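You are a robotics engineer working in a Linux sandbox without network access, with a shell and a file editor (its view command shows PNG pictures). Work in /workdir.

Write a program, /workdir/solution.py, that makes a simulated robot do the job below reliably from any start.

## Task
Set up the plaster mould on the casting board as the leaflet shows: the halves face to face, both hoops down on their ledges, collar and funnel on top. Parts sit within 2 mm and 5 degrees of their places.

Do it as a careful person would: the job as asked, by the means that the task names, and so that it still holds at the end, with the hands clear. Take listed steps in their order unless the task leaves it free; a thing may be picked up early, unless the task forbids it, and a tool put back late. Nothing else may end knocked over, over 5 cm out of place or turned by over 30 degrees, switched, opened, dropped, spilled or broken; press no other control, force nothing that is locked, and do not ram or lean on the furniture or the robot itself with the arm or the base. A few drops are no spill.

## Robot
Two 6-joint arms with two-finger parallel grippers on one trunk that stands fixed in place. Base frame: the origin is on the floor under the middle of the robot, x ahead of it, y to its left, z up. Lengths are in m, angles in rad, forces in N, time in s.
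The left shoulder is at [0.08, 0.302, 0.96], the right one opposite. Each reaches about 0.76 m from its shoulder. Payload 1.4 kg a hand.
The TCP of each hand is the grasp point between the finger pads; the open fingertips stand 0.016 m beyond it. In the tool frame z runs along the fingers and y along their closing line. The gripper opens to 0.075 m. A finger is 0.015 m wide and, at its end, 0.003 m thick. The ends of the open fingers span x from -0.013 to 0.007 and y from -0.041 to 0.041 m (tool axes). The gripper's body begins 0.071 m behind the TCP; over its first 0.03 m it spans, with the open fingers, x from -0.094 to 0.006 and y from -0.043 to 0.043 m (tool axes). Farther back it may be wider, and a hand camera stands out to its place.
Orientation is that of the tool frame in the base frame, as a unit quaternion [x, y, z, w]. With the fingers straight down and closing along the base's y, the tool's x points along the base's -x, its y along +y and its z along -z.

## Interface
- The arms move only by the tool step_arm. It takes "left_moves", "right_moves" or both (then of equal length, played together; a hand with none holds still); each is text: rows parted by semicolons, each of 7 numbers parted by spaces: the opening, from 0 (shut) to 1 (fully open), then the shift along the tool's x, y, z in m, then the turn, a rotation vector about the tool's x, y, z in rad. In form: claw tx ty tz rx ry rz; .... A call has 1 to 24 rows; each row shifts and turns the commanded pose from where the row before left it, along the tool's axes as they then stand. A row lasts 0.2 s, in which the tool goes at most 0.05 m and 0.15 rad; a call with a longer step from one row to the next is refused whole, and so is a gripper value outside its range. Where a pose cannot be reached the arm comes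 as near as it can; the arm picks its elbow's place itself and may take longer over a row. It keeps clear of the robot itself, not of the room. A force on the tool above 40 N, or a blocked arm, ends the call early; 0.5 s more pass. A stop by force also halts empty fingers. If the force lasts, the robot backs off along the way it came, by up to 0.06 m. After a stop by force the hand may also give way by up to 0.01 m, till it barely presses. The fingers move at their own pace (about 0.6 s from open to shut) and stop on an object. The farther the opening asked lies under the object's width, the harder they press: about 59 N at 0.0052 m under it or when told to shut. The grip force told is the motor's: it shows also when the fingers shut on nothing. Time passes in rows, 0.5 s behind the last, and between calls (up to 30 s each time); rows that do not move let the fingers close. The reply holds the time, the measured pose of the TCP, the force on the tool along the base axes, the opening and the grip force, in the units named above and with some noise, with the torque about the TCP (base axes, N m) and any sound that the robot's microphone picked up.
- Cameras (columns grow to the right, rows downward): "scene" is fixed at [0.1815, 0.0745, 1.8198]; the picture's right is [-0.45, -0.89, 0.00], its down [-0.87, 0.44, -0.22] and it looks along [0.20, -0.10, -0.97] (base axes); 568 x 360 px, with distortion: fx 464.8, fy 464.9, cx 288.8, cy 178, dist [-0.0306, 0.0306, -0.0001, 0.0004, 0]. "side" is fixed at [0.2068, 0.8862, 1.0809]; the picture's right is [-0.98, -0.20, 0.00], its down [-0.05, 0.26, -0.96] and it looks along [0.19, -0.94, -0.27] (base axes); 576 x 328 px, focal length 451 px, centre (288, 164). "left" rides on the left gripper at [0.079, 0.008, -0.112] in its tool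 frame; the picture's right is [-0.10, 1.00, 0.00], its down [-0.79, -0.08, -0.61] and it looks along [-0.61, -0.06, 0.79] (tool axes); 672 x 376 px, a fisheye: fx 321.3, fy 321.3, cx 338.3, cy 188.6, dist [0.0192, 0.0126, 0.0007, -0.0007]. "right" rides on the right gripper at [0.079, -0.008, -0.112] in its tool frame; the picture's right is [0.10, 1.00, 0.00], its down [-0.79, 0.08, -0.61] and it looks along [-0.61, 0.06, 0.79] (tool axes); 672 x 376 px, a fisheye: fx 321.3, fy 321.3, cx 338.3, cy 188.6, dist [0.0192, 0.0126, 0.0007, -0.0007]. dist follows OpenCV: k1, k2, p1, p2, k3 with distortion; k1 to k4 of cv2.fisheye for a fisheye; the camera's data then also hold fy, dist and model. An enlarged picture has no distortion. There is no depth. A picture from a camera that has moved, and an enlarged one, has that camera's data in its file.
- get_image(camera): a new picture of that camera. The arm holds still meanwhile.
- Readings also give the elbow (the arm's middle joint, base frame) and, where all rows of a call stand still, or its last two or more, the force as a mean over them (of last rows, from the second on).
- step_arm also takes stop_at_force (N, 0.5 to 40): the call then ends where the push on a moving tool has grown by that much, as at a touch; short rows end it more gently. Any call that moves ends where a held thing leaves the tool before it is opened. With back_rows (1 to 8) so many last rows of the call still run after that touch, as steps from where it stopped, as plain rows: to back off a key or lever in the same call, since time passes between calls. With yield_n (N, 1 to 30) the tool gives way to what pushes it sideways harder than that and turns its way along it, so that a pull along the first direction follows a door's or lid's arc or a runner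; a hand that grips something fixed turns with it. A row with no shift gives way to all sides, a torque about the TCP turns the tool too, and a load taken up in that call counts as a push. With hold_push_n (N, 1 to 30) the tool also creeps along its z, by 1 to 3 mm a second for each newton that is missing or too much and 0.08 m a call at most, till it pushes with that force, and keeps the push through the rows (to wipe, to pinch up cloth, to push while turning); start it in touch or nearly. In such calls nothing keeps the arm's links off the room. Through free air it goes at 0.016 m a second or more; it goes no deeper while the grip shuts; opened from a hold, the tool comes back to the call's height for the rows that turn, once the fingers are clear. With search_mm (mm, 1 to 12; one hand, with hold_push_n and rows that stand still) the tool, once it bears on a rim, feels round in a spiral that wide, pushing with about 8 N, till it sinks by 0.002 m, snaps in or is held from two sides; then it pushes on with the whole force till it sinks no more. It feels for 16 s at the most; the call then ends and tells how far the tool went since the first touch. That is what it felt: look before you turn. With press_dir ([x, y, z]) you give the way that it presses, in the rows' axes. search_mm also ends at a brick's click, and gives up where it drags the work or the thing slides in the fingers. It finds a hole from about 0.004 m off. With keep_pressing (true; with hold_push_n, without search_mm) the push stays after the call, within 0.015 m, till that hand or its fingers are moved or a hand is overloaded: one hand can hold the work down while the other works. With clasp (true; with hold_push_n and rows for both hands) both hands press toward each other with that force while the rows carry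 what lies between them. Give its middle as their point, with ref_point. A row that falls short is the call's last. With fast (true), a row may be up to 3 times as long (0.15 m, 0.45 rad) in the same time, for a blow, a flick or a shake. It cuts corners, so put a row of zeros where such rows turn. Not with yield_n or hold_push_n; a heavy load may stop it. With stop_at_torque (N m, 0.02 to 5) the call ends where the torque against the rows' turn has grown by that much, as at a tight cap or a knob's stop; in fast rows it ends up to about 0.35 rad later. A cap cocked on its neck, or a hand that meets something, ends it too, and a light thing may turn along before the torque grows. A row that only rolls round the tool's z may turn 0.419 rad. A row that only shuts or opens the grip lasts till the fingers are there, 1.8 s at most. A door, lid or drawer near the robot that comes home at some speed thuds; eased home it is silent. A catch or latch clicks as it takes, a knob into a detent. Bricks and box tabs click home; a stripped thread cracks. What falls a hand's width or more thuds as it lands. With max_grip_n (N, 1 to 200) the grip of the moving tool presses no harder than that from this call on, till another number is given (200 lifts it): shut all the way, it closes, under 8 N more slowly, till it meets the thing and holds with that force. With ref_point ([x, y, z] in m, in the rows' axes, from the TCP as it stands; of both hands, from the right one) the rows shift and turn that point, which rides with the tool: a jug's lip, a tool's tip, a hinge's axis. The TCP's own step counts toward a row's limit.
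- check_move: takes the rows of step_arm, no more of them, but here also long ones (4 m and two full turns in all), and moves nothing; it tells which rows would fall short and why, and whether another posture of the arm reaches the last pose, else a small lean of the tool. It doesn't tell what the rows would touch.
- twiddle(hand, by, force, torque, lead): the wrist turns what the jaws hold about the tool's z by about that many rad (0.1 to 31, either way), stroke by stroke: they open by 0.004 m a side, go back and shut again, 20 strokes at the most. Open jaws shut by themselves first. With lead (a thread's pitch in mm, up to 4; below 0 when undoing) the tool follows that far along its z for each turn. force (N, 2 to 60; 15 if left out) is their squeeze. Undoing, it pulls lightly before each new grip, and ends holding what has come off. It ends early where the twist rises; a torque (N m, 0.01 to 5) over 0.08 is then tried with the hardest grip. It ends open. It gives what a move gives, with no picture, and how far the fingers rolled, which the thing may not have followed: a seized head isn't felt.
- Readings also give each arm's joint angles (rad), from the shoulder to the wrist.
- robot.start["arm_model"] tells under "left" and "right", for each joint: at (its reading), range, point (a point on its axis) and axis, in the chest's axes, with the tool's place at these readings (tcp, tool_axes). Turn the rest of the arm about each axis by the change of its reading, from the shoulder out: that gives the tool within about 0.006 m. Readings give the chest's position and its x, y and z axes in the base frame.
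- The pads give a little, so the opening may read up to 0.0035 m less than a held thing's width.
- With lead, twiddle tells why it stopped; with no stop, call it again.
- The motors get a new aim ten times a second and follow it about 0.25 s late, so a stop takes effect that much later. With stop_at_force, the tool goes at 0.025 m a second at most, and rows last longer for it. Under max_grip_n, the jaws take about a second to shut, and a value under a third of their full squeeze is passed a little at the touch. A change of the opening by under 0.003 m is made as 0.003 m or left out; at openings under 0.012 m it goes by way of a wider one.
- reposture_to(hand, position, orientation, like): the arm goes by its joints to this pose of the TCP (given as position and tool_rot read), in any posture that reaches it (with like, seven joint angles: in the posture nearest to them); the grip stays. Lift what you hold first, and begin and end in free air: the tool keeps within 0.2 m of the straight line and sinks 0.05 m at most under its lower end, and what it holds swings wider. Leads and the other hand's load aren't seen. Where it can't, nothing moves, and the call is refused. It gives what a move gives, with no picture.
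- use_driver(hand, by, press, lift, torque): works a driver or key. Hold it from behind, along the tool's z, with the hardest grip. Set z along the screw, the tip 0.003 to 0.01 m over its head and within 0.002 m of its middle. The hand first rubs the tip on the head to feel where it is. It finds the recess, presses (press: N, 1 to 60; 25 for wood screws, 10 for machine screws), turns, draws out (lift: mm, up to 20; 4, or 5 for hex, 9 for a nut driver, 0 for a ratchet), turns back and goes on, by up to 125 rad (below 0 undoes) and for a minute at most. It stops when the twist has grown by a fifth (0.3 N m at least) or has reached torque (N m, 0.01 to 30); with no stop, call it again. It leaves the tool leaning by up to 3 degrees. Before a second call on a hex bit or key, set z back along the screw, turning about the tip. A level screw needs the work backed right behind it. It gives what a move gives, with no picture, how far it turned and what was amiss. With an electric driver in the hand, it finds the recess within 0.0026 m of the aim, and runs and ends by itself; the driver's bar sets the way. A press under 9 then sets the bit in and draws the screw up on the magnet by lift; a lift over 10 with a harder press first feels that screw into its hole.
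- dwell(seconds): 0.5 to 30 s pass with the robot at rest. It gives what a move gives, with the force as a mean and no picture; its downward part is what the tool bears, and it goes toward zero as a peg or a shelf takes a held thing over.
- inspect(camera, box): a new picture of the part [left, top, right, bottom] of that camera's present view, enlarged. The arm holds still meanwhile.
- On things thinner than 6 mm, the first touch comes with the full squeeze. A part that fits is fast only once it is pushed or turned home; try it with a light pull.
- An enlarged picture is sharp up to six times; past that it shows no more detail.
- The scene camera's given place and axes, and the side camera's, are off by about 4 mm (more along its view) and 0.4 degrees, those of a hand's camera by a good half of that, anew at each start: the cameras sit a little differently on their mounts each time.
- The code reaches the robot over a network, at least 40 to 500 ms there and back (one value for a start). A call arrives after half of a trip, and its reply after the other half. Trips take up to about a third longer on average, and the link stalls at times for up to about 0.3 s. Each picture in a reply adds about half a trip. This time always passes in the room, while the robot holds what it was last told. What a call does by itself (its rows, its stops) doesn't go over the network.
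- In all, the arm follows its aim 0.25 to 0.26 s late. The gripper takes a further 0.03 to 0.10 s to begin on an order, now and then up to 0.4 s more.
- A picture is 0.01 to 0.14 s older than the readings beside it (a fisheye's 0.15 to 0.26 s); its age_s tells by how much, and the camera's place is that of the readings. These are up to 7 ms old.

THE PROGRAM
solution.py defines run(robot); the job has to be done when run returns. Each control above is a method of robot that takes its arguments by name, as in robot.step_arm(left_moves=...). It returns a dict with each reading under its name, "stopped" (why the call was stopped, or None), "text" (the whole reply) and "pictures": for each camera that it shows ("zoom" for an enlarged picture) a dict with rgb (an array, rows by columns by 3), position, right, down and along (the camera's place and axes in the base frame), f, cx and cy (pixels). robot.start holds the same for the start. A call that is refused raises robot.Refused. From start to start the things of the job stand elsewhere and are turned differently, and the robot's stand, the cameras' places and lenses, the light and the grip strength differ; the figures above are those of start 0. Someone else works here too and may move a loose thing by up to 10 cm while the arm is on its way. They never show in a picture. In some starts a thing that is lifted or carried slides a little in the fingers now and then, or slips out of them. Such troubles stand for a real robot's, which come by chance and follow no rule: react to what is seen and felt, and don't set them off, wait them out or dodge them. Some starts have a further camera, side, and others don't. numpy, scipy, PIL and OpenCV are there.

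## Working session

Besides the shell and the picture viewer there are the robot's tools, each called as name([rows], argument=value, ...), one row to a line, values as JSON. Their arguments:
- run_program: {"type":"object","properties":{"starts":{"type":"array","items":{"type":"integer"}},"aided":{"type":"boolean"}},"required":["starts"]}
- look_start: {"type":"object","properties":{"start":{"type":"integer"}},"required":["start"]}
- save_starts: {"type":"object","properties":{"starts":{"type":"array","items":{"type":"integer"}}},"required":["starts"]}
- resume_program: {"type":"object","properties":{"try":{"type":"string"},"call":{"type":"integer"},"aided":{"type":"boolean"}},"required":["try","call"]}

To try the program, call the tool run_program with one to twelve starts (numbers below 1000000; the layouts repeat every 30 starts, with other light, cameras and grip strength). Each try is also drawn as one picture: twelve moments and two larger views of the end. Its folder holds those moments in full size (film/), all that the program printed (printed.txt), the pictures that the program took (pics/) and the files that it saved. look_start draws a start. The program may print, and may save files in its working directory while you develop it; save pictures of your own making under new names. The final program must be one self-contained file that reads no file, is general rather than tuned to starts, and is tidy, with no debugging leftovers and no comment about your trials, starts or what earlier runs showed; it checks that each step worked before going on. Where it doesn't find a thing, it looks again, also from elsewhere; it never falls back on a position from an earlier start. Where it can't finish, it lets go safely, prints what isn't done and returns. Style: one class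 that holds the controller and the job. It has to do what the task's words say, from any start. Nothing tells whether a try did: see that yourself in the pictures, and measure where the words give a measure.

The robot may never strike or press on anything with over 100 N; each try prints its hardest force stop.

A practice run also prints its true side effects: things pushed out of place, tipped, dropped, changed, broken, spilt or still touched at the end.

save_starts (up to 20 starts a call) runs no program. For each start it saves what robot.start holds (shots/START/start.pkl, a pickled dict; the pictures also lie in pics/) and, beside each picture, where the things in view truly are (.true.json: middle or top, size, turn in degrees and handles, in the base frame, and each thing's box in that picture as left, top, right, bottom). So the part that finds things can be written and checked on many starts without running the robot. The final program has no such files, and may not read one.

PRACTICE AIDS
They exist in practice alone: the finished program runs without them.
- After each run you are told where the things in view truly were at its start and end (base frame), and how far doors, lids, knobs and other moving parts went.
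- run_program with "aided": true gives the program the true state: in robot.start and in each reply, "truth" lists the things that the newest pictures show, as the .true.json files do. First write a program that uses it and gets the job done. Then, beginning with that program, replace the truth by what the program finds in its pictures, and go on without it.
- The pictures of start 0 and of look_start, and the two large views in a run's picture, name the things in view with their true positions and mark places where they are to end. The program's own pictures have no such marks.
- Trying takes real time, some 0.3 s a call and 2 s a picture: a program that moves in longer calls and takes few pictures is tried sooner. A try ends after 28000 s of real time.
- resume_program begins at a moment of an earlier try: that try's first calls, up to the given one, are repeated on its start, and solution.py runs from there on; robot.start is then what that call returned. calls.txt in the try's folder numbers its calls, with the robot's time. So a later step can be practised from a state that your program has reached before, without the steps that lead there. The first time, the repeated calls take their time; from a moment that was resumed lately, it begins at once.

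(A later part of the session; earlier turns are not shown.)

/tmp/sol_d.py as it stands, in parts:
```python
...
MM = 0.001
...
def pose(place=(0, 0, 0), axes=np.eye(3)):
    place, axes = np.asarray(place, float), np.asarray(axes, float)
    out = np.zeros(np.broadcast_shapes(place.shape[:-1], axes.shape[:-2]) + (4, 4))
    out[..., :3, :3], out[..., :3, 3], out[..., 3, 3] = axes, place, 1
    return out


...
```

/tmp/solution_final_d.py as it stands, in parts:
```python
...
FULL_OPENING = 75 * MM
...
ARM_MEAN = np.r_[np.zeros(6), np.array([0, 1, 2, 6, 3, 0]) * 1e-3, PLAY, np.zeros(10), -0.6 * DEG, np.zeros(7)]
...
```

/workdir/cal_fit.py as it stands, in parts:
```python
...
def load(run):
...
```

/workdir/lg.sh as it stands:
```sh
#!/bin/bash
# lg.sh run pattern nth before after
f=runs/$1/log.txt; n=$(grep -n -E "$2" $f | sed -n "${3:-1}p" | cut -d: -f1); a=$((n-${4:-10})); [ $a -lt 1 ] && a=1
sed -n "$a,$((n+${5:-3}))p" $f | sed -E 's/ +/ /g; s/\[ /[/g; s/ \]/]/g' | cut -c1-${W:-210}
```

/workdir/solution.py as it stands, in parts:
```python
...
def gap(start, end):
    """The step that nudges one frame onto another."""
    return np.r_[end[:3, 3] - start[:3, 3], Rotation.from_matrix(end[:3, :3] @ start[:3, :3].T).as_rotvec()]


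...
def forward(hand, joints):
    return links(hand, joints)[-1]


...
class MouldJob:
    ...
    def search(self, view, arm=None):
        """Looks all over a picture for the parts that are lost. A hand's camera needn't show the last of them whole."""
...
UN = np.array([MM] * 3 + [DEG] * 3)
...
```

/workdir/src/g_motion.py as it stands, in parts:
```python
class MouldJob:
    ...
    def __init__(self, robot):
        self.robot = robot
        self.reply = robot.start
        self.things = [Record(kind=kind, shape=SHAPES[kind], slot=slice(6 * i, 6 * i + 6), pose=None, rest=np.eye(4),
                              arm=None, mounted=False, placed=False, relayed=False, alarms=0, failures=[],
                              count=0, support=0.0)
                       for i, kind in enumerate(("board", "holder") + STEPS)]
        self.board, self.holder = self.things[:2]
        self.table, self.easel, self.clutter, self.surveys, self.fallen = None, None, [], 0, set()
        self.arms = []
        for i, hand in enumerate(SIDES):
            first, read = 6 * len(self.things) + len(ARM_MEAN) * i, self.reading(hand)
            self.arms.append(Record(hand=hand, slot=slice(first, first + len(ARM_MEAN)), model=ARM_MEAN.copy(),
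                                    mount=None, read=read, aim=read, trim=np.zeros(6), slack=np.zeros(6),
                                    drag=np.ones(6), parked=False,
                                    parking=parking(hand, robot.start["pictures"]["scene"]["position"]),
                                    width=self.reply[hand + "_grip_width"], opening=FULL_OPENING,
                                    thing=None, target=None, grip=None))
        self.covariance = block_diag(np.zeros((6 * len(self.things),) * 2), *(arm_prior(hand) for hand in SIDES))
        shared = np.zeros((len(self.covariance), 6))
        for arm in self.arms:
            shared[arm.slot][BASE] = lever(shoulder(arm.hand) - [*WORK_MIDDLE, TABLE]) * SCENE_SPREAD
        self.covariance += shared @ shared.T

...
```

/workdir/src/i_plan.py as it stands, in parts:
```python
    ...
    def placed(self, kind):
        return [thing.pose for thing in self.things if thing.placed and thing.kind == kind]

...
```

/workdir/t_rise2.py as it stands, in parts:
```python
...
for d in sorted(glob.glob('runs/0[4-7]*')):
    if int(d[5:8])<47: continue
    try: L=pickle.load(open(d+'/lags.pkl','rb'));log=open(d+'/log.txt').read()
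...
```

run_program(starts=[289,299,283,352,300,321,319,329,313,279,280,282])

```text
start 289: the program ran to its end; ended at 574 s after 306 calls; force stops 0; side effects: none; picture: runs/073_start289/film.png
truly, at the start (base frame, m): casting board middle [0.383, 0.034, 0.763], turned -180.0 degrees; plaster mould foot middle [0.302, 0.183, 0.763], turned 150.0 degrees; plaster mould half middle [0.642, -0.262, 0.793], turned 55.0 degrees; plaster mould half middle [0.553, -0.179, 0.793], turned -167.0 degrees; blue mould hoop middle [0.445, 0.233, 0.757], turned 168.0 degrees; red mould hoop middle [0.57, 0.176, 0.757], turned 61.0 degrees; plaster mould collar middle [0.43, -0.212, 0.76], turned -104.0 degrees; yellow funnel middle [0.322, -0.133, 0.781], turned -106.0 degrees; funnel holder middle [0.322, -0.133, 0.76], turned -106.0 degrees
truly, at the end (base frame, m): casting board middle [0.383, 0.034, 0.763], turned -180.0 degrees; plaster mould foot middle [0.384, 0.034, 0.783], turned -180.0 degrees; plaster mould half middle [0.407, 0.034, 0.833], turned 0.0 degrees; plaster mould half middle [0.36, 0.034, 0.833], turned -180.0 degrees; blue mould hoop middle [0.383, 0.034, 0.815], turned -180.0 degrees; red mould hoop middle [0.383, 0.034, 0.849], turned 0.0 degrees; plaster mould collar middle [0.384, 0.034, 0.88], turned -180.0 degrees; yellow funnel middle [0.383, 0.034, 0.9], turned -90.0 degrees
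The mould is set up.

start 299: the program ran to its end; ended at 644 s after 347 calls; force stops 0; side effects: none; picture: runs/073_start299/film.png
truly, at the start (base frame, m): casting board middle [0.389, 0.044, 0.763], turned -124.0 degrees; plaster mould foot middle [0.439, 0.336, 0.763], turned 113.0 degrees; plaster mould half middle [0.516, -0.111, 0.793], turned -91.0 degrees; plaster mould half middle [0.491, -0.208, 0.793], turned 97.0 degrees; blue mould hoop middle [0.466, 0.215, 0.757], turned -91.0 degrees; red mould hoop middle [0.552, 0.096, 0.757], turned -93.0 degrees; plaster mould collar middle [0.387, -0.207, 0.76], turned 145.0 degrees; yellow funnel middle [0.41, -0.11, 0.781], turned -106.0 degrees; funnel holder middle [0.41, -0.11, 0.76], turned -106.0 degrees
truly, at the end (base frame, m): casting board middle [0.389, 0.044, 0.763], turned -124.0 degrees; plaster mould foot middle [0.389, 0.044, 0.783], turned 56.0 degrees; plaster mould half middle [0.402, 0.064, 0.833], turned 57.0 degrees; plaster mould half middle [0.375, 0.024, 0.833], turned -123.0 degrees; blue mould hoop middle [0.388, 0.044, 0.815], turned 57.0 degrees; red mould hoop middle [0.389, 0.044, 0.849], turned -123.0 degrees; plaster mould collar middle [0.388, 0.044, 0.88], turned -123.0 degrees; yellow funnel middle [0.388, 0.044, 0.9], turned -146.0 degrees
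Trouble: the blue caught on its way down.
Trouble: the blue caught on its way down.
The mould is set up.

start 283: the program ran to its end; ended at 550 s after 381 calls; force stops 0; side effects: none; picture: runs/073_start283/film.png
truly, at the start (base frame, m): casting board middle [0.563, 0.16, 0.763], turned 91.0 degrees; plaster mould foot middle [0.381, 0.31, 0.763], turned 77.0 degrees; plaster mould half middle [0.52, -0.068, 0.793], turned -150.0 degrees; plaster mould half middle [0.624, -0.06, 0.793], turned -91.0 degrees; blue mould hoop middle [0.483, 0.32, 0.757], turned -93.0 degrees; red mould hoop middle [0.615, 0.307, 0.757], turned -79.0 degrees; plaster mould collar middle [0.417, 0.177, 0.76], turned -167.0 degrees; yellow funnel middle [0.404, 0.013, 0.781], turned -68.0 degrees; funnel holder middle [0.404, 0.013, 0.76], turned -68.0 degrees
truly, at the end (base frame, m): casting board middle [0.563, 0.16, 0.763], turned 91.0 degrees; plaster mould foot middle [0.563, 0.16, 0.783], turned 90.0 degrees; plaster mould half middle [0.562, 0.136, 0.833], turned -90.0 degrees; plaster mould half middle [0.562, 0.184, 0.833], turned 90.0 degrees; blue mould hoop middle [0.562, 0.161, 0.815], turned 90.0 degrees; red mould hoop middle [0.563, 0.161, 0.849], turned -90.0 degrees; plaster mould collar middle [0.562, 0.16, 0.88], turned 90.0 degrees; yellow funnel middle [0.561, 0.16, 0.9], turned -80.0 degrees
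The mould is set up.

start 352: the program ran to its end; ended at 1028 s after 564 calls; force stops 0; side effects: none; picture: runs/073_start352/film.png
truly, at the start (base frame, m): casting board middle [0.651, 0.073, 0.763], turned 5.0 degrees; plaster mould foot middle [0.475, 0.128, 0.763], turned -176.0 degrees; plaster mould half middle [0.464, 0.041, 0.793], turned -155.0 degrees; plaster mould half middle [0.623, -0.109, 0.793], turned -64.0 degrees; blue mould hoop middle [0.494, 0.296, 0.757], turned 156.0 degrees; red mould hoop middle [0.691, 0.268, 0.757], turned -142.0 degrees; plaster mould collar middle [0.524, -0.161, 0.76], turned 21.0 degrees; yellow funnel middle [0.484, -0.064, 0.781], turned -75.0 degrees; funnel holder middle [0.484, -0.064, 0.76], turned -75.0 degrees
truly, at the end (base frame, m): casting board middle [0.651, 0.073, 0.763], turned 5.0 degrees; plaster mould foot middle [0.652, 0.072, 0.783], turned -175.0 degrees; plaster mould half middle [0.628, 0.07, 0.833], turned -175.0 degrees; plaster mould half middle [0.676, 0.074, 0.833], turned 5.0 degrees; blue mould hoop middle [0.652, 0.072, 0.815], turned -175.0 degrees; red mould hoop middle [0.653, 0.072, 0.849], turned -175.0 degrees; plaster mould collar middle [0.652, 0.073, 0.88], turned 5.0 degrees; yellow funnel middle [0.651, 0.073, 0.9], turned -56.0 degrees
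Trouble: the foot isn't where it was.
Trouble: the left arm stopped short: stopped in row 6 (left hand): the held thing left the tool; the commanded pose is now the measured one.
Trouble: the right arm stopped short: stopped in row 8 (right hand): the held thing left the tool; the commanded pose is now the measured one.
Trouble: the red caught on its way down.
Trouble: the red caught on its way down.
Trouble: the red caught on its way down.
Trouble: the red didn't go home.
The mould is set up.

start 300: the program ran to its end; ended at 535 s after 331 calls; force stops 0; side effects: none; picture: runs/073_start300/film.png
truly, at the start (base frame, m): casting board middle [0.44, 0.13, 0.763], turned -90.0 degrees; plaster mould foot middle [0.302, 0.095, 0.763], turned -19.0 degrees; plaster mould half middle [0.555, 0.213, 0.793], turned 57.0 degrees; plaster mould half middle [0.556, -0.019, 0.793], turned -53.0 degrees; blue mould hoop middle [0.308, 0.292, 0.757], turned -67.0 degrees; red mould hoop middle [0.565, 0.351, 0.757], turned -82.0 degrees; plaster mould collar middle [0.427, -0.03, 0.76], turned 154.0 degrees; yellow funnel middle [0.299, -0.016, 0.781], turned -105.0 degrees; funnel holder middle [0.299, -0.016, 0.76], turned -105.0 degrees
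truly, at the end (base frame, m): casting board middle [0.44, 0.13, 0.763], turned -90.0 degrees; plaster mould foot middle [0.44, 0.129, 0.783], turned -90.0 degrees; plaster mould half middle [0.44, 0.106, 0.833], turned -90.0 degrees; plaster mould half middle [0.44, 0.153, 0.833], turned 90.0 degrees; blue mould hoop middle [0.44, 0.13, 0.815], turned -90.0 degrees; red mould hoop middle [0.44, 0.13, 0.849], turned -90.0 degrees; plaster mould collar middle [0.44, 0.13, 0.88], turned 90.0 degrees; yellow funnel middle [0.44, 0.13, 0.9], turned -49.0 degrees
Trouble: the foot isn't where it was.
The mould is set up.

start 321: the program ran to its end; ended at 666 s after 413 calls; force stops 0; side effects: none; picture: runs/073_start321/film.png
truly, at the start (base frame, m): casting board middle [0.494, 0.065, 0.763], turned -80.0 degrees; plaster mould foot middle [0.339, 0.32, 0.763], turned 70.0 degrees; plaster mould half middle [0.533, -0.171, 0.793], turned -38.0 degrees; plaster mould half middle [0.353, 0.056, 0.793], turned -125.0 degrees; blue mould hoop middle [0.494, 0.366, 0.757], turned 99.0 degrees; red mould hoop middle [0.528, 0.247, 0.757], turned -81.0 degrees; plaster mould collar middle [0.447, -0.082, 0.76], turned 78.0 degrees; yellow funnel middle [0.357, -0.088, 0.781], turned -110.0 degrees; funnel holder middle [0.357, -0.088, 0.76], turned -110.0 degrees
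truly, at the end (base frame, m): casting board middle [0.494, 0.065, 0.763], turned -80.0 degrees; plaster mould foot middle [0.494, 0.065, 0.783], turned -80.0 degrees; plaster mould half middle [0.49, 0.089, 0.833], turned 100.0 degrees; plaster mould half middle [0.499, 0.042, 0.833], turned -80.0 degrees; blue mould hoop middle [0.494, 0.065, 0.815], turned 100.0 degrees; red mould hoop middle [0.494, 0.066, 0.849], turned -80.0 degrees; plaster mould collar middle [0.494, 0.065, 0.88], turned 100.0 degrees; yellow funnel middle [0.494, 0.065, 0.9], turned -90.0 degrees
Trouble: the right arm can't reach that far.
Trouble: the blue caught on its way down.
The mould is set up.

start 319: the program ran to its end; ended at 523 s after 348 calls; force stops 0; side effects: none; picture: runs/073_start319/film.png
truly, at the start (base frame, m): casting board middle [0.383, 0.034, 0.763], turned -180.0 degrees; plaster mould foot middle [0.302, 0.183, 0.763], turned 150.0 degrees; plaster mould half middle [0.642, -0.262, 0.793], turned 55.0 degrees; plaster mould half middle [0.553, -0.179, 0.793], turned -167.0 degrees; blue mould hoop middle [0.445, 0.233, 0.757], turned 168.0 degrees; red mould hoop middle [0.571, 0.175, 0.757], turned 61.0 degrees; plaster mould collar middle [0.429, -0.212, 0.76], turned -104.0 degrees; yellow funnel middle [0.322, -0.133, 0.781], turned -106.0 degrees; funnel holder middle [0.322, -0.133, 0.76], turned -106.0 degrees
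truly, at the end (base frame, m): casting board middle [0.383, 0.034, 0.763], turned -180.0 degrees; plaster mould foot middle [0.384, 0.034, 0.783], turned -180.0 degrees; plaster mould half middle [0.407, 0.034, 0.833], turned 0.0 degrees; plaster mould half middle [0.359, 0.033, 0.833], turned -180.0 degrees; blue mould hoop middle [0.383, 0.033, 0.815], turned -180.0 degrees; red mould hoop middle [0.383, 0.034, 0.849], turned 0.0 degrees; plaster mould collar middle [0.383, 0.033, 0.88], turned -180.0 degrees; yellow funnel middle [0.383, 0.034, 0.9], turned -96.0 degrees
Trouble: the foot isn't where it was.
Trouble: the half caught on its way down.
The mould is set up.

start 329: the program ran to its end; ended at 464 s after 312 calls; force stops 0; side effects: none; picture: runs/073_start329/film.png
truly, at the start (base frame, m): casting board middle [0.389, 0.044, 0.763], turned -124.0 degrees; plaster mould foot middle [0.439, 0.336, 0.763], turned 113.0 degrees; plaster mould half middle [0.516, -0.11, 0.793], turned -91.0 degrees; plaster mould half middle [0.491, -0.208, 0.793], turned 97.0 degrees; blue mould hoop middle [0.466, 0.216, 0.757], turned -91.0 degrees; red mould hoop middle [0.552, 0.096, 0.757], turned -93.0 degrees; plaster mould collar middle [0.387, -0.207, 0.76], turned 145.0 degrees; yellow funnel middle [0.41, -0.11, 0.781], turned -106.0 degrees; funnel holder middle [0.41, -0.11, 0.76], turned -106.0 degrees
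truly, at the end (base frame, m): casting board middle [0.389, 0.044, 0.763], turned -124.0 degrees; plaster mould foot middle [0.388, 0.044, 0.783], turned 57.0 degrees; plaster mould half middle [0.401, 0.064, 0.833], turned 57.0 degrees; plaster mould half middle [0.375, 0.024, 0.833], turned -123.0 degrees; blue mould hoop middle [0.388, 0.045, 0.815], turned -123.0 degrees; red mould hoop middle [0.389, 0.044, 0.849], turned -123.0 degrees; plaster mould collar middle [0.388, 0.044, 0.88], turned -123.0 degrees; yellow funnel middle [0.388, 0.044, 0.9], turned -149.0 degrees
The mould is set up.

start 313: the program ran to its end; ended at 982 s after 539 calls; force stops 0; side effects: none; picture: runs/073_start313/film.png
truly, at the start (base frame, m): casting board middle [0.563, 0.16, 0.763], turned 91.0 degrees; plaster mould foot middle [0.381, 0.31, 0.763], turned 77.0 degrees; plaster mould half middle [0.52, -0.068, 0.793], turned -150.0 degrees; plaster mould half middle [0.624, -0.059, 0.793], turned -91.0 degrees; blue mould hoop middle [0.483, 0.32, 0.757], turned -93.0 degrees; red mould hoop middle [0.615, 0.308, 0.757], turned -79.0 degrees; plaster mould collar middle [0.417, 0.177, 0.76], turned -167.0 degrees; yellow funnel middle [0.404, 0.013, 0.781], turned -68.0 degrees; funnel holder middle [0.404, 0.013, 0.76], turned -68.0 degrees
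truly, at the end (base frame, m): casting board middle [0.563, 0.16, 0.763], turned 91.0 degrees; plaster mould foot middle [0.563, 0.16, 0.783], turned -89.0 degrees; plaster mould half middle [0.563, 0.136, 0.833], turned -89.0 degrees; plaster mould half middle [0.562, 0.184, 0.833], turned 91.0 degrees; blue mould hoop middle [0.563, 0.16, 0.815], turned -89.0 degrees; red mould hoop middle [0.562, 0.16, 0.849], turned -90.0 degrees; plaster mould collar middle [0.562, 0.16, 0.88], turned 91.0 degrees; yellow funnel middle [0.562, 0.16, 0.9], turned -2.0 degrees
Trouble: the left arm stopped short: stopped in row 8 (left hand): the held thing left the tool; the commanded pose is now the measured one.
Trouble: the left arm stopped short: stopped in row 17 (left hand): the held thing left the tool; the commanded pose is now the measured one.
Trouble: the foot lies otherwise than it seemed.
Trouble: the left arm stopped short: stopped in row 8 (left hand): the held thing left the tool; the commanded pose is now the measured one.
Trouble: the foot lies otherwise than it seemed.
Trouble: the half isn't where it was.
Trouble: the left arm stopped short: stopped in row 8 (left hand): the held thing left the tool; the commanded pose is now the measured one.
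Trouble: the left arm stopped short: stopped in row 8 (left hand): the held thing left the tool; the commanded pose is now the measured one.
The mould is set up.

start 279: the program ran to its end; ended at 587 s after 329 calls; force stops 0; side effects: none; picture: runs/073_start279/film.png
truly, at the start (base frame, m): casting board middle [0.396, 0.02, 0.763], turned -1.0 degrees; plaster mould foot middle [0.383, 0.23, 0.763], turned 103.0 degrees; plaster mould half middle [0.548, -0.075, 0.793], turned 117.0 degrees; plaster mould half middle [0.477, -0.21, 0.793], turned 109.0 degrees; blue mould hoop middle [0.524, 0.178, 0.757], turned -54.0 degrees; red mould hoop middle [0.565, 0.326, 0.757], turned 44.0 degrees; plaster mould collar middle [0.365, -0.197, 0.76], turned 17.0 degrees; yellow funnel middle [0.366, -0.1, 0.781], turned -114.0 degrees; funnel holder middle [0.366, -0.1, 0.76], turned -114.0 degrees
truly, at the end (base frame, m): casting board middle [0.396, 0.02, 0.763], turned -1.0 degrees; plaster mould foot middle [0.396, 0.02, 0.783], turned 179.0 degrees; plaster mould half middle [0.371, 0.02, 0.833], turned 179.0 degrees; plaster mould half middle [0.419, 0.019, 0.833], turned -1.0 degrees; blue mould hoop middle [0.395, 0.019, 0.815], turned -1.0 degrees; red mould hoop middle [0.395, 0.02, 0.849], turned -1.0 degrees; plaster mould collar middle [0.395, 0.019, 0.88], turned -1.0 degrees; yellow funnel middle [0.395, 0.02, 0.9], turned -26.0 degrees
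The mould is set up.

start 280: the program ran to its end; ended at 530 s after 342 calls; force stops 0; side effects: none; picture: runs/073_start280/film.png
truly, at the start (base frame, m): casting board middle [0.478, 0.031, 0.763], turned -123.0 degrees; plaster mould foot middle [0.317, 0.213, 0.763], turned -147.0 degrees; plaster mould half middle [0.509, -0.159, 0.793], turned -129.0 degrees; plaster mould half middle [0.31, -0.016, 0.793], turned -32.0 degrees; blue mould hoop middle [0.424, 0.21, 0.757], turned -91.0 degrees; red mould hoop middle [0.527, 0.193, 0.757], turned 75.0 degrees; plaster mould collar middle [0.399, -0.199, 0.76], turned 176.0 degrees; yellow funnel middle [0.298, -0.12, 0.781], turned -102.0 degrees; funnel holder middle [0.298, -0.12, 0.76], turned -102.0 degrees; plaster mould leaflet middle [0.725, -0.023, 0.883], turned -90.0 degrees
truly, at the end (base frame, m): casting board middle [0.478, 0.031, 0.763], turned -123.0 degrees; plaster mould foot middle [0.478, 0.031, 0.783], turned 57.0 degrees; plaster mould half middle [0.465, 0.01, 0.833], turned -123.0 degrees; plaster mould half middle [0.491, 0.051, 0.833], turned 57.0 degrees; blue mould hoop middle [0.479, 0.031, 0.815], turned -123.0 degrees; red mould hoop middle [0.478, 0.03, 0.849], turned -123.0 degrees; plaster mould collar middle [0.478, 0.031, 0.88], turned -123.0 degrees; yellow funnel middle [0.478, 0.031, 0.9], turned -71.0 degrees
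The mould is set up.

start 282: the program ran to its end; ended at 549 s after 346 calls; force stops 0; side effects: none; picture: runs/073_start282/film.png
truly, at the start (base frame, m): casting board middle [0.497, 0.104, 0.763], turned -68.0 degrees; plaster mould foot middle [0.427, 0.275, 0.763], turned 85.0 degrees; plaster mould half middle [0.45, -0.154, 0.793], turned -161.0 degrees; plaster mould half middle [0.616, -0.167, 0.793], turned -153.0 degrees; blue mould hoop middle [0.357, 0.123, 0.757], turned -99.0 degrees; red mould hoop middle [0.539, 0.322, 0.757], turned -129.0 degrees; plaster mould collar middle [0.47, -0.056, 0.76], turned -162.0 degrees; yellow funnel middle [0.363, -0.053, 0.781], turned -102.0 degrees; funnel holder middle [0.363, -0.053, 0.76], turned -102.0 degrees
truly, at the end (base frame, m): casting board middle [0.497, 0.104, 0.763], turned -68.0 degrees; plaster mould foot middle [0.496, 0.103, 0.783], turned 113.0 degrees; plaster mould half middle [0.506, 0.081, 0.833], turned -68.0 degrees; plaster mould half middle [0.487, 0.126, 0.833], turned 112.0 degrees; blue mould hoop middle [0.496, 0.104, 0.815], turned 112.0 degrees; red mould hoop middle [0.496, 0.104, 0.849], turned 112.0 degrees; plaster mould collar middle [0.496, 0.104, 0.88], turned 112.0 degrees; yellow funnel middle [0.496, 0.104, 0.9], turned -81.0 degrees
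Trouble: the blue isn't where it was.
The mould is set up.
```

```bash
cd /workdir && sed -i "s/if int(d\[5:8\])<47: continue/if int(d[5:8])<72: continue/" t_rise2.py && python3 t_rise2.py; W=170 ./lg.sh 073_start319 "TROUBLE the half caught" 1 9 6; python3 - <<'E'
import pickle,numpy as np,re
from solution import *
np.set_printoptions(precision=1,suppress=True,linewidth=200)
d='runs/073_start319';L=pickle.load(open(d+'/lags.pkl','rb'));log=open(d+'/log.txt').read()
t=float(re.search(r'\[ *([\d.]+)\] TROUBLE the half caught',log).group(1))
for l in L:
    if t-8<l['t']<t+4:
        g,n,s=(forward(l['hand'],q) for q in (l['path'][-1],l['now'],l['start']));print(l['t'],'plan',gap(s,g)/UN,'dev',gap(g,n)/UN)
E
W=170 ./lg.sh 073_start321 "TROUBLE the right arm can" 1 6 4
```

```text
heavy,held,moves (False, False, 0) 35 xy mean/p95/max 0.7 1.8 1.9 z mean/min -0.0 -7.6 deg 0.2
heavy,held,moves (False, False, 2) 7 xy mean/p95/max 0.5 1.4 1.7 z mean/min -0.7 -3.5 deg 0.2
heavy,held,moves (False, False, 4) 1 xy mean/p95/max 1.9 1.9 1.9 z mean/min 4.5 4.5 deg 0.9
heavy,held,moves (False, True, 0) 6 xy mean/p95/max 0.6 1.1 1.2 z mean/min -0.2 -4.4 deg 0.2
heavy,held,moves (True, False, 0) 39 xy mean/p95/max 2.2 5.0 5.7 z mean/min 1.5 -2.7 deg 0.7
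heavy,held,moves (True, False, 2) 15 xy mean/p95/max 1.7 3.6 4.0 z mean/min 1.8 -1.7 deg 0.6
heavy,held,moves (True, False, 4) 4 xy mean/p95/max 2.5 2.9 3.0 z mean/min 1.3 -0.0 deg 0.8
heavy,held,moves (True, False, 6) 1 xy mean/p95/max 2.0 2.0 2.0 z mean/min 3.2 3.2 deg 0.8
heavy,held,moves (True, True, 6) 1 xy mean/p95/max 0.3 0.3 0.3 z mean/min -0.3 -0.3 deg 0.0
second 0 hidden 0 lean 0 20 n 2 caught,not home,seated [0. 0. 2.]
second 0 hidden 0 lean 20 40 n 6 caught,not home,seated [1. 0. 5.]
second 0 hidden 0 lean 40 90 n 1 caught,not home,seated [0. 0. 1.]
second 0 hidden 1 lean 0 20 n 1 caught,not home,seated [0. 0. 1.]
second 0 hidden 1 lean 20 40 n 4 caught,not home,seated [0. 0. 4.]
second 1 hidden 0 lean -90 0 n 1 caught,not home,seated [0. 0. 1.]
second 1 hidden 0 lean 0 20 n 1 caught,not home,seated [0. 0. 1.]
second 1 hidden 0 lean 20 40 n 4 caught,not home,seated [0. 0. 4.]
second 1 hidden 0 lean 40 90 n 1 caught,not home,seated [0. 0. 1.]
second 1 hidden 1 lean 40 90 n 7 caught,not home,seated [0. 0. 6.]
[146.8] lower 40->10 (-0.0 -0.6 -0.1) (0.7 1.6 0.7) (-0.3 -0.1 -0.1) (-1.9 -0.6 -3.1) (-0.0 0.8 1.5) [-0.11 0.07 -0.06] j3 1.54
[148.0] look#27 1.4s tool [-0.15 0.02 -0.02 -0.04 -0.01 0.01] doubt 0.5 board:303/0.98 foot:61/0.88 half:42/0.89 half*:289/0.91 blue:176/0.98 red:126/0.95 slid [-0.11 -0.
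[151.8] settle 1.0 -> 0.7 in 3 [-0.34 -0.08 -0.91 -0.54 0.5 0.11]
[153.0] look#28 1.6s tool [0.03 0.05 0.12 0.02 -0.01 0.01] doubt 0.5 board:300/0.98 foot:82/0.96 half:42/0.91 half*:295/0.91 blue:178/0.98 red:133/0.95 slid [-0.04 -0. 0.
[156.0] lower 10->2 (-0.4 -0.2 -2.0) (-2.2 -2.5 -4.5) [-0.32 0.36 0.04] j3 1.52
[157.2] look#29 2.2s tool [0.07 0.05 0.25 0.01 -0.02 0.] doubt 0.5 board:328/0.97 foot:83/0.96 half:30/0.88 half*:292/0.91 blue:177/0.98 red:124/0.95 slid [-0.03 -0. -0.0
[160.9] settle 4.0 -> 3.4 in 3 [-1.87 -2.43 -3.56 -0.47 0.42 -0.02]
[162.1] look#30 2.7s tool [0.67 0.13 0.99 0.11 -0.11 -0.06] doubt 0.4 board:328/0.97 foot:81/0.95 half:28/0.84 half*:296/0.92 blue:178/0.98 red:126/0.90 slid [-0.02 -0. 0
[165.9] settle 4.2 -> 4.2 in 3 [-2.45 -2.83 -4.51 -0.6 0.53 0.06]
[165.9] TROUBLE the half caught on its way down 
[165.9] ^^^ widths [0.0746, 0.0458] tool [[0.231, 0.512, 1.074], [0.356, 0.035, 0.867]]
[170.0] look#31 1.7s tool [0.22 -0.81 -0.65 -0.11 0.09 -0.12] doubt 0.6 board:87/0.88 foot:61/0.92 half:66/0.93 half*:319/0.94 blue:223/0.99 red:156/0.95 collar:15/0.83 s
[170.0] PLACE half 0
[174.0] look#32 2.3s tool [-0.45 0.31 -0.4 -0.01 0.06 0.05] doubt 0.5 board:129/0.96 foot:116/0.92 half:58/0.93 half*:295/0.92 blue:199/0.99 red:113/0.95 slid [-0.02 0. -
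[175.8] settle 2.1 -> 0.8 in 1 [0.44 -0.44 1.21 0.15 -0.09 -0.18]
[182.2] lower 40->10 (-0.6 -1.6 0.0) (0.6 0.1 1.1) (0.5 0.1 -1.0) (0.6 0.4 0.7) (0.1 -0.2 0.6) [-0.01 -0.03 0.11] j3 1.53
158.7 plan [-1.9 -2.1 -4.7 -0.3  0.4  0. ] dev [ 1.8  2.1  4.6  0.3 -0.4 -0. ]
159.8 plan [-1.8 -2.1 -4.6 -0.3  0.4  0. ] dev [ 1.7  1.9  3.7  0.4 -0.5  0.1]
160.9 plan [-1.7 -1.9 -3.7 -0.4  0.5 -0.1] dev [ 1.4  1.8  3.5  0.5 -0.4  0. ]
163.7 plan [-2.  -1.9 -4.5 -0.6  0.5  0. ] dev [ 1.9  1.9  4.5  0.6 -0.5  0. ]
164.8 plan [-1.9 -1.9 -4.5 -0.6  0.5 -0. ] dev [ 1.9  1.9  4.4  0.6 -0.5 -0. ]
165.9 plan [-1.9 -1.9 -4.4 -0.6  0.5  0. ] dev [ 1.9  2.1  4.4  0.6 -0.5 -0.1]
168.8 plan [-0. -0. 60.  0. -0.  0.] dev [ 0.2 -0.  -0.3 -0.  -0.  -0. ]
[204.1] settle 1.6 -> 0.5 in 1 [0.17 0.32 0.36 0.22 0.12 -0.32]
[210.7] look#36 1.8s tool [0.08 0.11 0.19 0. 0.01 0.07] doubt 1.6 half*:188/0.94 slid [-0.11 -0.16 -0.17 0.04 0.1 -0.2]
[210.7] picked width 45.8 force 30.4 in-hand off [0.84 -0.16 -0.28 0.04 0.45 -0.2]
[210.7] PLACE half 0
[222.4] likeliest half merit 108 support 0.91 guess [0]
[222.4] look#37 3.1s tool [0.47 1.31 -1.1 -0.23 0.07 -0.2] doubt 1.2 half*:126/0.91 half:66/0.89 blue:45/0.91 red:126/0.94 slid [1.94 -0.01 4.39 -0.05 -1.66 0.]
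[226.4] TROUBLE the right arm can't reach that far 
[226.4] ^^^ widths [0.0678, 0.0458] tool [[0.21, 0.517, 1.065], [0.487, 0.112, 0.893]]
[230.5] look#38 1.8s tool [-0.06 -0.05 -0.08 -0. -0.04 0.] doubt 1.4 half*:210/0.95 red:89/0.91 slid [-0.34 -0. 0.34 0.08 -0.35 0.1]
[230.5] SET DOWN half [0.425, 0.2] 75
[237.0] look#39 2.0s tool [-0.81 -0.21 -0.57 -0.08 -0.35 0.19] doubt 1.5 half*:217/0.94 blue:48/0.94 red:258/0.91 slid [0.01 0.02 -0.1 0.01 -0.04 0.05]
```

```bash
cd /workdir && cat build.py && ls exp && cat > exp/catch2.py <<'E'


class Exp(Debug):
    wrong, tried = False, 0

    def seats(self, kind):
        seats = super().seats(kind)
        return seats @ pose([2 * MM, 4 * MM, 0]) if self.wrong else seats

    def place(self, arm, index):
        self.wrong = arm.thing.kind == "half" and bool(self.placed("half")) and self.tried < 2
        self.tried += self.wrong
        try:
            super().place(arm, index)
        finally:
            self.wrong = False

    def undone(self):
        return super().undone()[:-4]


Debug = Exp
E
python3 build.py exp/catch2.py
```

```text
import sys,glob
parts=sorted(f for f in glob.glob('/workdir/src/*.py') if not f.split('/')[-1].startswith('z_'))
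parts.sort(key=lambda f:f.split('/')[-1].replace('c_','c1_'))
s=''.join(open(f).read() for f in parts)
if 'final' not in sys.argv: s=s.replace('    result.eye, result.poses =','    result.edges = edges\n    result.eye, result.poses =')+open('/workdir/src/z_debug.py').read()
for a in sys.argv[1:]:
    if a.endswith('.py'): s+=open(a).read()
compile(s,'solution.py','exec')
open('/workdir/solution.py','w').write(s)
print(len(s.splitlines()),'lines')
drop.py
ext.py
ext2.py
fallen.py
joints.py
joints2.py
probe.py
relay.py
resume.py
survey.py
2194 lines
```

run_program(starts=[291,299,289,283])

```text
start 291: the program ran to its end; ended at 451 s after 280 calls; force stops 0; side effects: none; picture: runs/074_start291/film.png
truly, at the start (base frame, m): casting board middle [0.494, 0.065, 0.763], turned -80.0 degrees; plaster mould foot middle [0.339, 0.32, 0.763], turned 70.0 degrees; plaster mould half middle [0.533, -0.172, 0.793], turned -38.0 degrees; plaster mould half middle [0.353, 0.056, 0.793], turned -125.0 degrees; blue mould hoop middle [0.494, 0.366, 0.757], turned 99.0 degrees; red mould hoop middle [0.528, 0.246, 0.757], turned -81.0 degrees; plaster mould collar middle [0.447, -0.083, 0.76], turned 78.0 degrees; yellow funnel middle [0.357, -0.088, 0.781], turned -110.0 degrees; funnel holder middle [0.357, -0.088, 0.76], turned -110.0 degrees
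truly, at the end (base frame, m): casting board middle [0.494, 0.065, 0.763], turned -80.0 degrees; plaster mould foot middle [0.494, 0.065, 0.783], turned -80.0 degrees; plaster mould half middle [0.489, 0.088, 0.833], turned 100.0 degrees; plaster mould half middle [0.497, 0.041, 0.833], turned -81.0 degrees; blue mould hoop middle [0.494, 0.366, 0.757], turned 99.0 degrees; red mould hoop middle [0.528, 0.246, 0.757], turned -81.0 degrees; plaster mould collar middle [0.447, -0.083, 0.76], turned 78.0 degrees; yellow funnel middle [0.357, -0.088, 0.781], turned -110.0 degrees
Trouble: the half caught on its way down.
Trouble: the half caught on its way down.
Trouble: the half caught on its way down.
The mould is set up.

start 299: the program ran to its end; ended at 498 s after 254 calls; force stops 0; side effects: none; picture: runs/074_start299/film.png
truly, at the start (base frame, m): casting board middle [0.389, 0.044, 0.763], turned -124.0 degrees; plaster mould foot middle [0.439, 0.336, 0.763], turned 113.0 degrees; plaster mould half middle [0.516, -0.111, 0.793], turned -91.0 degrees; plaster mould half middle [0.491, -0.208, 0.793], turned 97.0 degrees; blue mould hoop middle [0.466, 0.215, 0.757], turned -91.0 degrees; red mould hoop middle [0.552, 0.096, 0.757], turned -93.0 degrees; plaster mould collar middle [0.387, -0.207, 0.76], turned 145.0 degrees; yellow funnel middle [0.41, -0.11, 0.781], turned -106.0 degrees; funnel holder middle [0.41, -0.11, 0.76], turned -106.0 degrees
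truly, at the end (base frame, m): casting board middle [0.389, 0.044, 0.763], turned -124.0 degrees; plaster mould foot middle [0.389, 0.045, 0.783], turned -124.0 degrees; plaster mould half middle [0.403, 0.064, 0.833], turned 56.0 degrees; plaster mould half middle [0.375, 0.024, 0.833], turned -124.0 degrees; blue mould hoop middle [0.466, 0.215, 0.757], turned -91.0 degrees; red mould hoop middle [0.552, 0.096, 0.757], turned -93.0 degrees; plaster mould collar middle [0.387, -0.207, 0.76], turned 145.0 degrees; yellow funnel middle [0.41, -0.11, 0.781], turned -106.0 degrees
Trouble: the foot isn't where it was.
Trouble: the left arm stopped short: stopped in row 9 (left hand): the held thing left the tool; the commanded pose is now the measured one.
Trouble: the left arm stopped short: stopped in row 7 (left hand): the held thing left the tool; the commanded pose is now the measured one.
Trouble: the half caught on its way down.
Trouble: the half caught on its way down.
The mould is set up.

start 289: the program ran to its end; ended at 358 s after 202 calls; force stops 0; side effects: none; picture: runs/074_start289/film.png
truly, at the start (base frame, m): casting board middle [0.383, 0.034, 0.763], turned -180.0 degrees; plaster mould foot middle [0.302, 0.183, 0.763], turned 150.0 degrees; plaster mould half middle [0.642, -0.262, 0.793], turned 55.0 degrees; plaster mould half middle [0.553, -0.179, 0.793], turned -167.0 degrees; blue mould hoop middle [0.445, 0.233, 0.757], turned 168.0 degrees; red mould hoop middle [0.57, 0.176, 0.757], turned 61.0 degrees; plaster mould collar middle [0.43, -0.212, 0.76], turned -104.0 degrees; yellow funnel middle [0.322, -0.133, 0.781], turned -106.0 degrees; funnel holder middle [0.322, -0.133, 0.76], turned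 -106.0 degrees
truly, at the end (base frame, m): casting board middle [0.383, 0.034, 0.763], turned -180.0 degrees; plaster mould foot middle [0.384, 0.035, 0.783], turned -180.0 degrees; plaster mould half middle [0.407, 0.034, 0.833], turned 0.0 degrees; plaster mould half middle [0.359, 0.034, 0.833], turned -180.0 degrees; blue mould hoop middle [0.445, 0.233, 0.757], turned 168.0 degrees; red mould hoop middle [0.57, 0.176, 0.757], turned 61.0 degrees; plaster mould collar middle [0.43, -0.212, 0.76], turned -104.0 degrees; yellow funnel middle [0.322, -0.133, 0.781], turned -106.0 degrees
Trouble: the half caught on its way down.
Trouble: the half caught on its way down.
The mould is set up.

start 283: the program ran to its end; ended at 342 s after 254 calls; force stops 0; side effects: none; picture: runs/074_start283/film.png
truly, at the start (base frame, m): casting board middle [0.563, 0.16, 0.763], turned 91.0 degrees; plaster mould foot middle [0.381, 0.31, 0.763], turned 77.0 degrees; plaster mould half middle [0.52, -0.068, 0.793], turned -150.0 degrees; plaster mould half middle [0.624, -0.06, 0.793], turned -91.0 degrees; blue mould hoop middle [0.483, 0.32, 0.757], turned -93.0 degrees; red mould hoop middle [0.615, 0.307, 0.757], turned -79.0 degrees; plaster mould collar middle [0.417, 0.177, 0.76], turned -167.0 degrees; yellow funnel middle [0.404, 0.013, 0.781], turned -68.0 degrees; funnel holder middle [0.404, 0.013, 0.76], turned -68.0 degrees
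truly, at the end (base frame, m): casting board middle [0.563, 0.16, 0.763], turned 91.0 degrees; plaster mould foot middle [0.563, 0.159, 0.783], turned 90.0 degrees; plaster mould half middle [0.563, 0.135, 0.833], turned -90.0 degrees; plaster mould half middle [0.563, 0.183, 0.833], turned 90.0 degrees; blue mould hoop middle [0.483, 0.32, 0.757], turned -93.0 degrees; red mould hoop middle [0.615, 0.307, 0.757], turned -79.0 degrees; plaster mould collar middle [0.417, 0.177, 0.76], turned -167.0 degrees; yellow funnel middle [0.404, 0.013, 0.781], turned -68.0 degrees
Trouble: the half caught on its way down.
Trouble: the half caught on its way down.
The mould is set up.
```

```bash
cd /workdir && PYTHONPATH=. python3 - <<'E'
from ed import *
s=open('src/g_motion.py').read()
i=s.index("            self.arms.append(Record(hand=hand");j=s.index("        self.covariance = block_diag")
s=s[:i]+'''            self.arms.append(Record(hand=hand, slot=slice(first, first + len(ARM_MEAN)), model=ARM_MEAN.copy(),
                                    read=read, aim=read, trim=np.zeros(6), slack=np.zeros(6), drag=np.ones(6),
                                    parking=parking(hand, robot.start["pictures"]["scene"]["position"]),
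                                    width=self.reply[hand + "_grip_width"], opening=FULL_OPENING,
                                    mount=None, parked=False, thing=None, target=None, grip=None))
'''+s[j:]
open('src/g_motion.py','w').write(s)
E
python3 build.py final && python3 tidy.py; md5sum solution.py; cp solution.py /tmp/solution_final_e.py; mkdir -p /tmp/src_v16 && cp src/*.py /tmp/src_v16/; diff /tmp/solution_final_d.py solution.py
```

```text
2004 lines
long lines [] trailing ws []
classes ['MouldJob']
unused top ['run'] dups []
unused methods ['__init__']
[(1981, 'print(f"Trouble: {trouble}.")'), (2000, 'print("Not set up: " + ", ".join(self.un')]
80132d8921bec9b56f1b15787b7e844b  solution.py
990c990
<                                     mount=None, read=read, aim=read, slack=np.zeros(6), drag=np.ones(6), parked=False,
---
>                                     read=read, aim=read, trim=np.zeros(6), slack=np.zeros(6), drag=np.ones(6),
993c993
<                                     thing=None, target=None, grip=None))
---
>                                     mount=None, parked=False, thing=None, target=None, grip=None))
1112c1112,1113
<             arm.aim = arm.aim - 0.4 * np.where(way != 0, lack, dragged)
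---
>             trim = 0.4 * np.where(way != 0, lack, dragged)
>             arm.aim, arm.trim = arm.aim - trim, arm.trim + trim
1231c1232,1233
<         floor = 0.0 if self.surveys and not self.lost() else 0.2
---
>         hang = -(self.spheres(arm)[0] @ self.tool(arm)[2, :3]).min()
>         floor = 0.0 if self.surveys and not self.lost() else max(0.2, 0.16 + hang)
1642,1643c1644,1645
<             hidden = second * (grips.holding[:, 0, 0] < -0.3)
<             extra = np.where(grips.twist > 0, np.inf, extra + 2 * hidden)
---
>             hidden = second * (grips.holding[:, 0, 0] < -0.3) * (2 + 8 * grips.holding[:, 0, 2] ** 4)
>             extra = np.where(grips.twist > 0, np.inf, extra + hidden)
1868c1870,1873
<         """Lines the held part up over a seat, lowers it home and lets go; a second half comes in from the side."""
---
>         """Lines the held part up over a seat, lowers it home and lets go; a second half comes in from the side.
> 
>         What the joints lack while the part touches is no error of the arm, so it doesn't stay in the aim.
>         """
1892a1898
>             trim = arm.trim
1893a1900
>             arm.aim = arm.aim + arm.trim - trim
1895a1903,1904
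>             if second:
>                 self.drive(arm, [self.joints_for(arm, above(height)) for height in np.linspace(ready, kit.rise, 5)])
```

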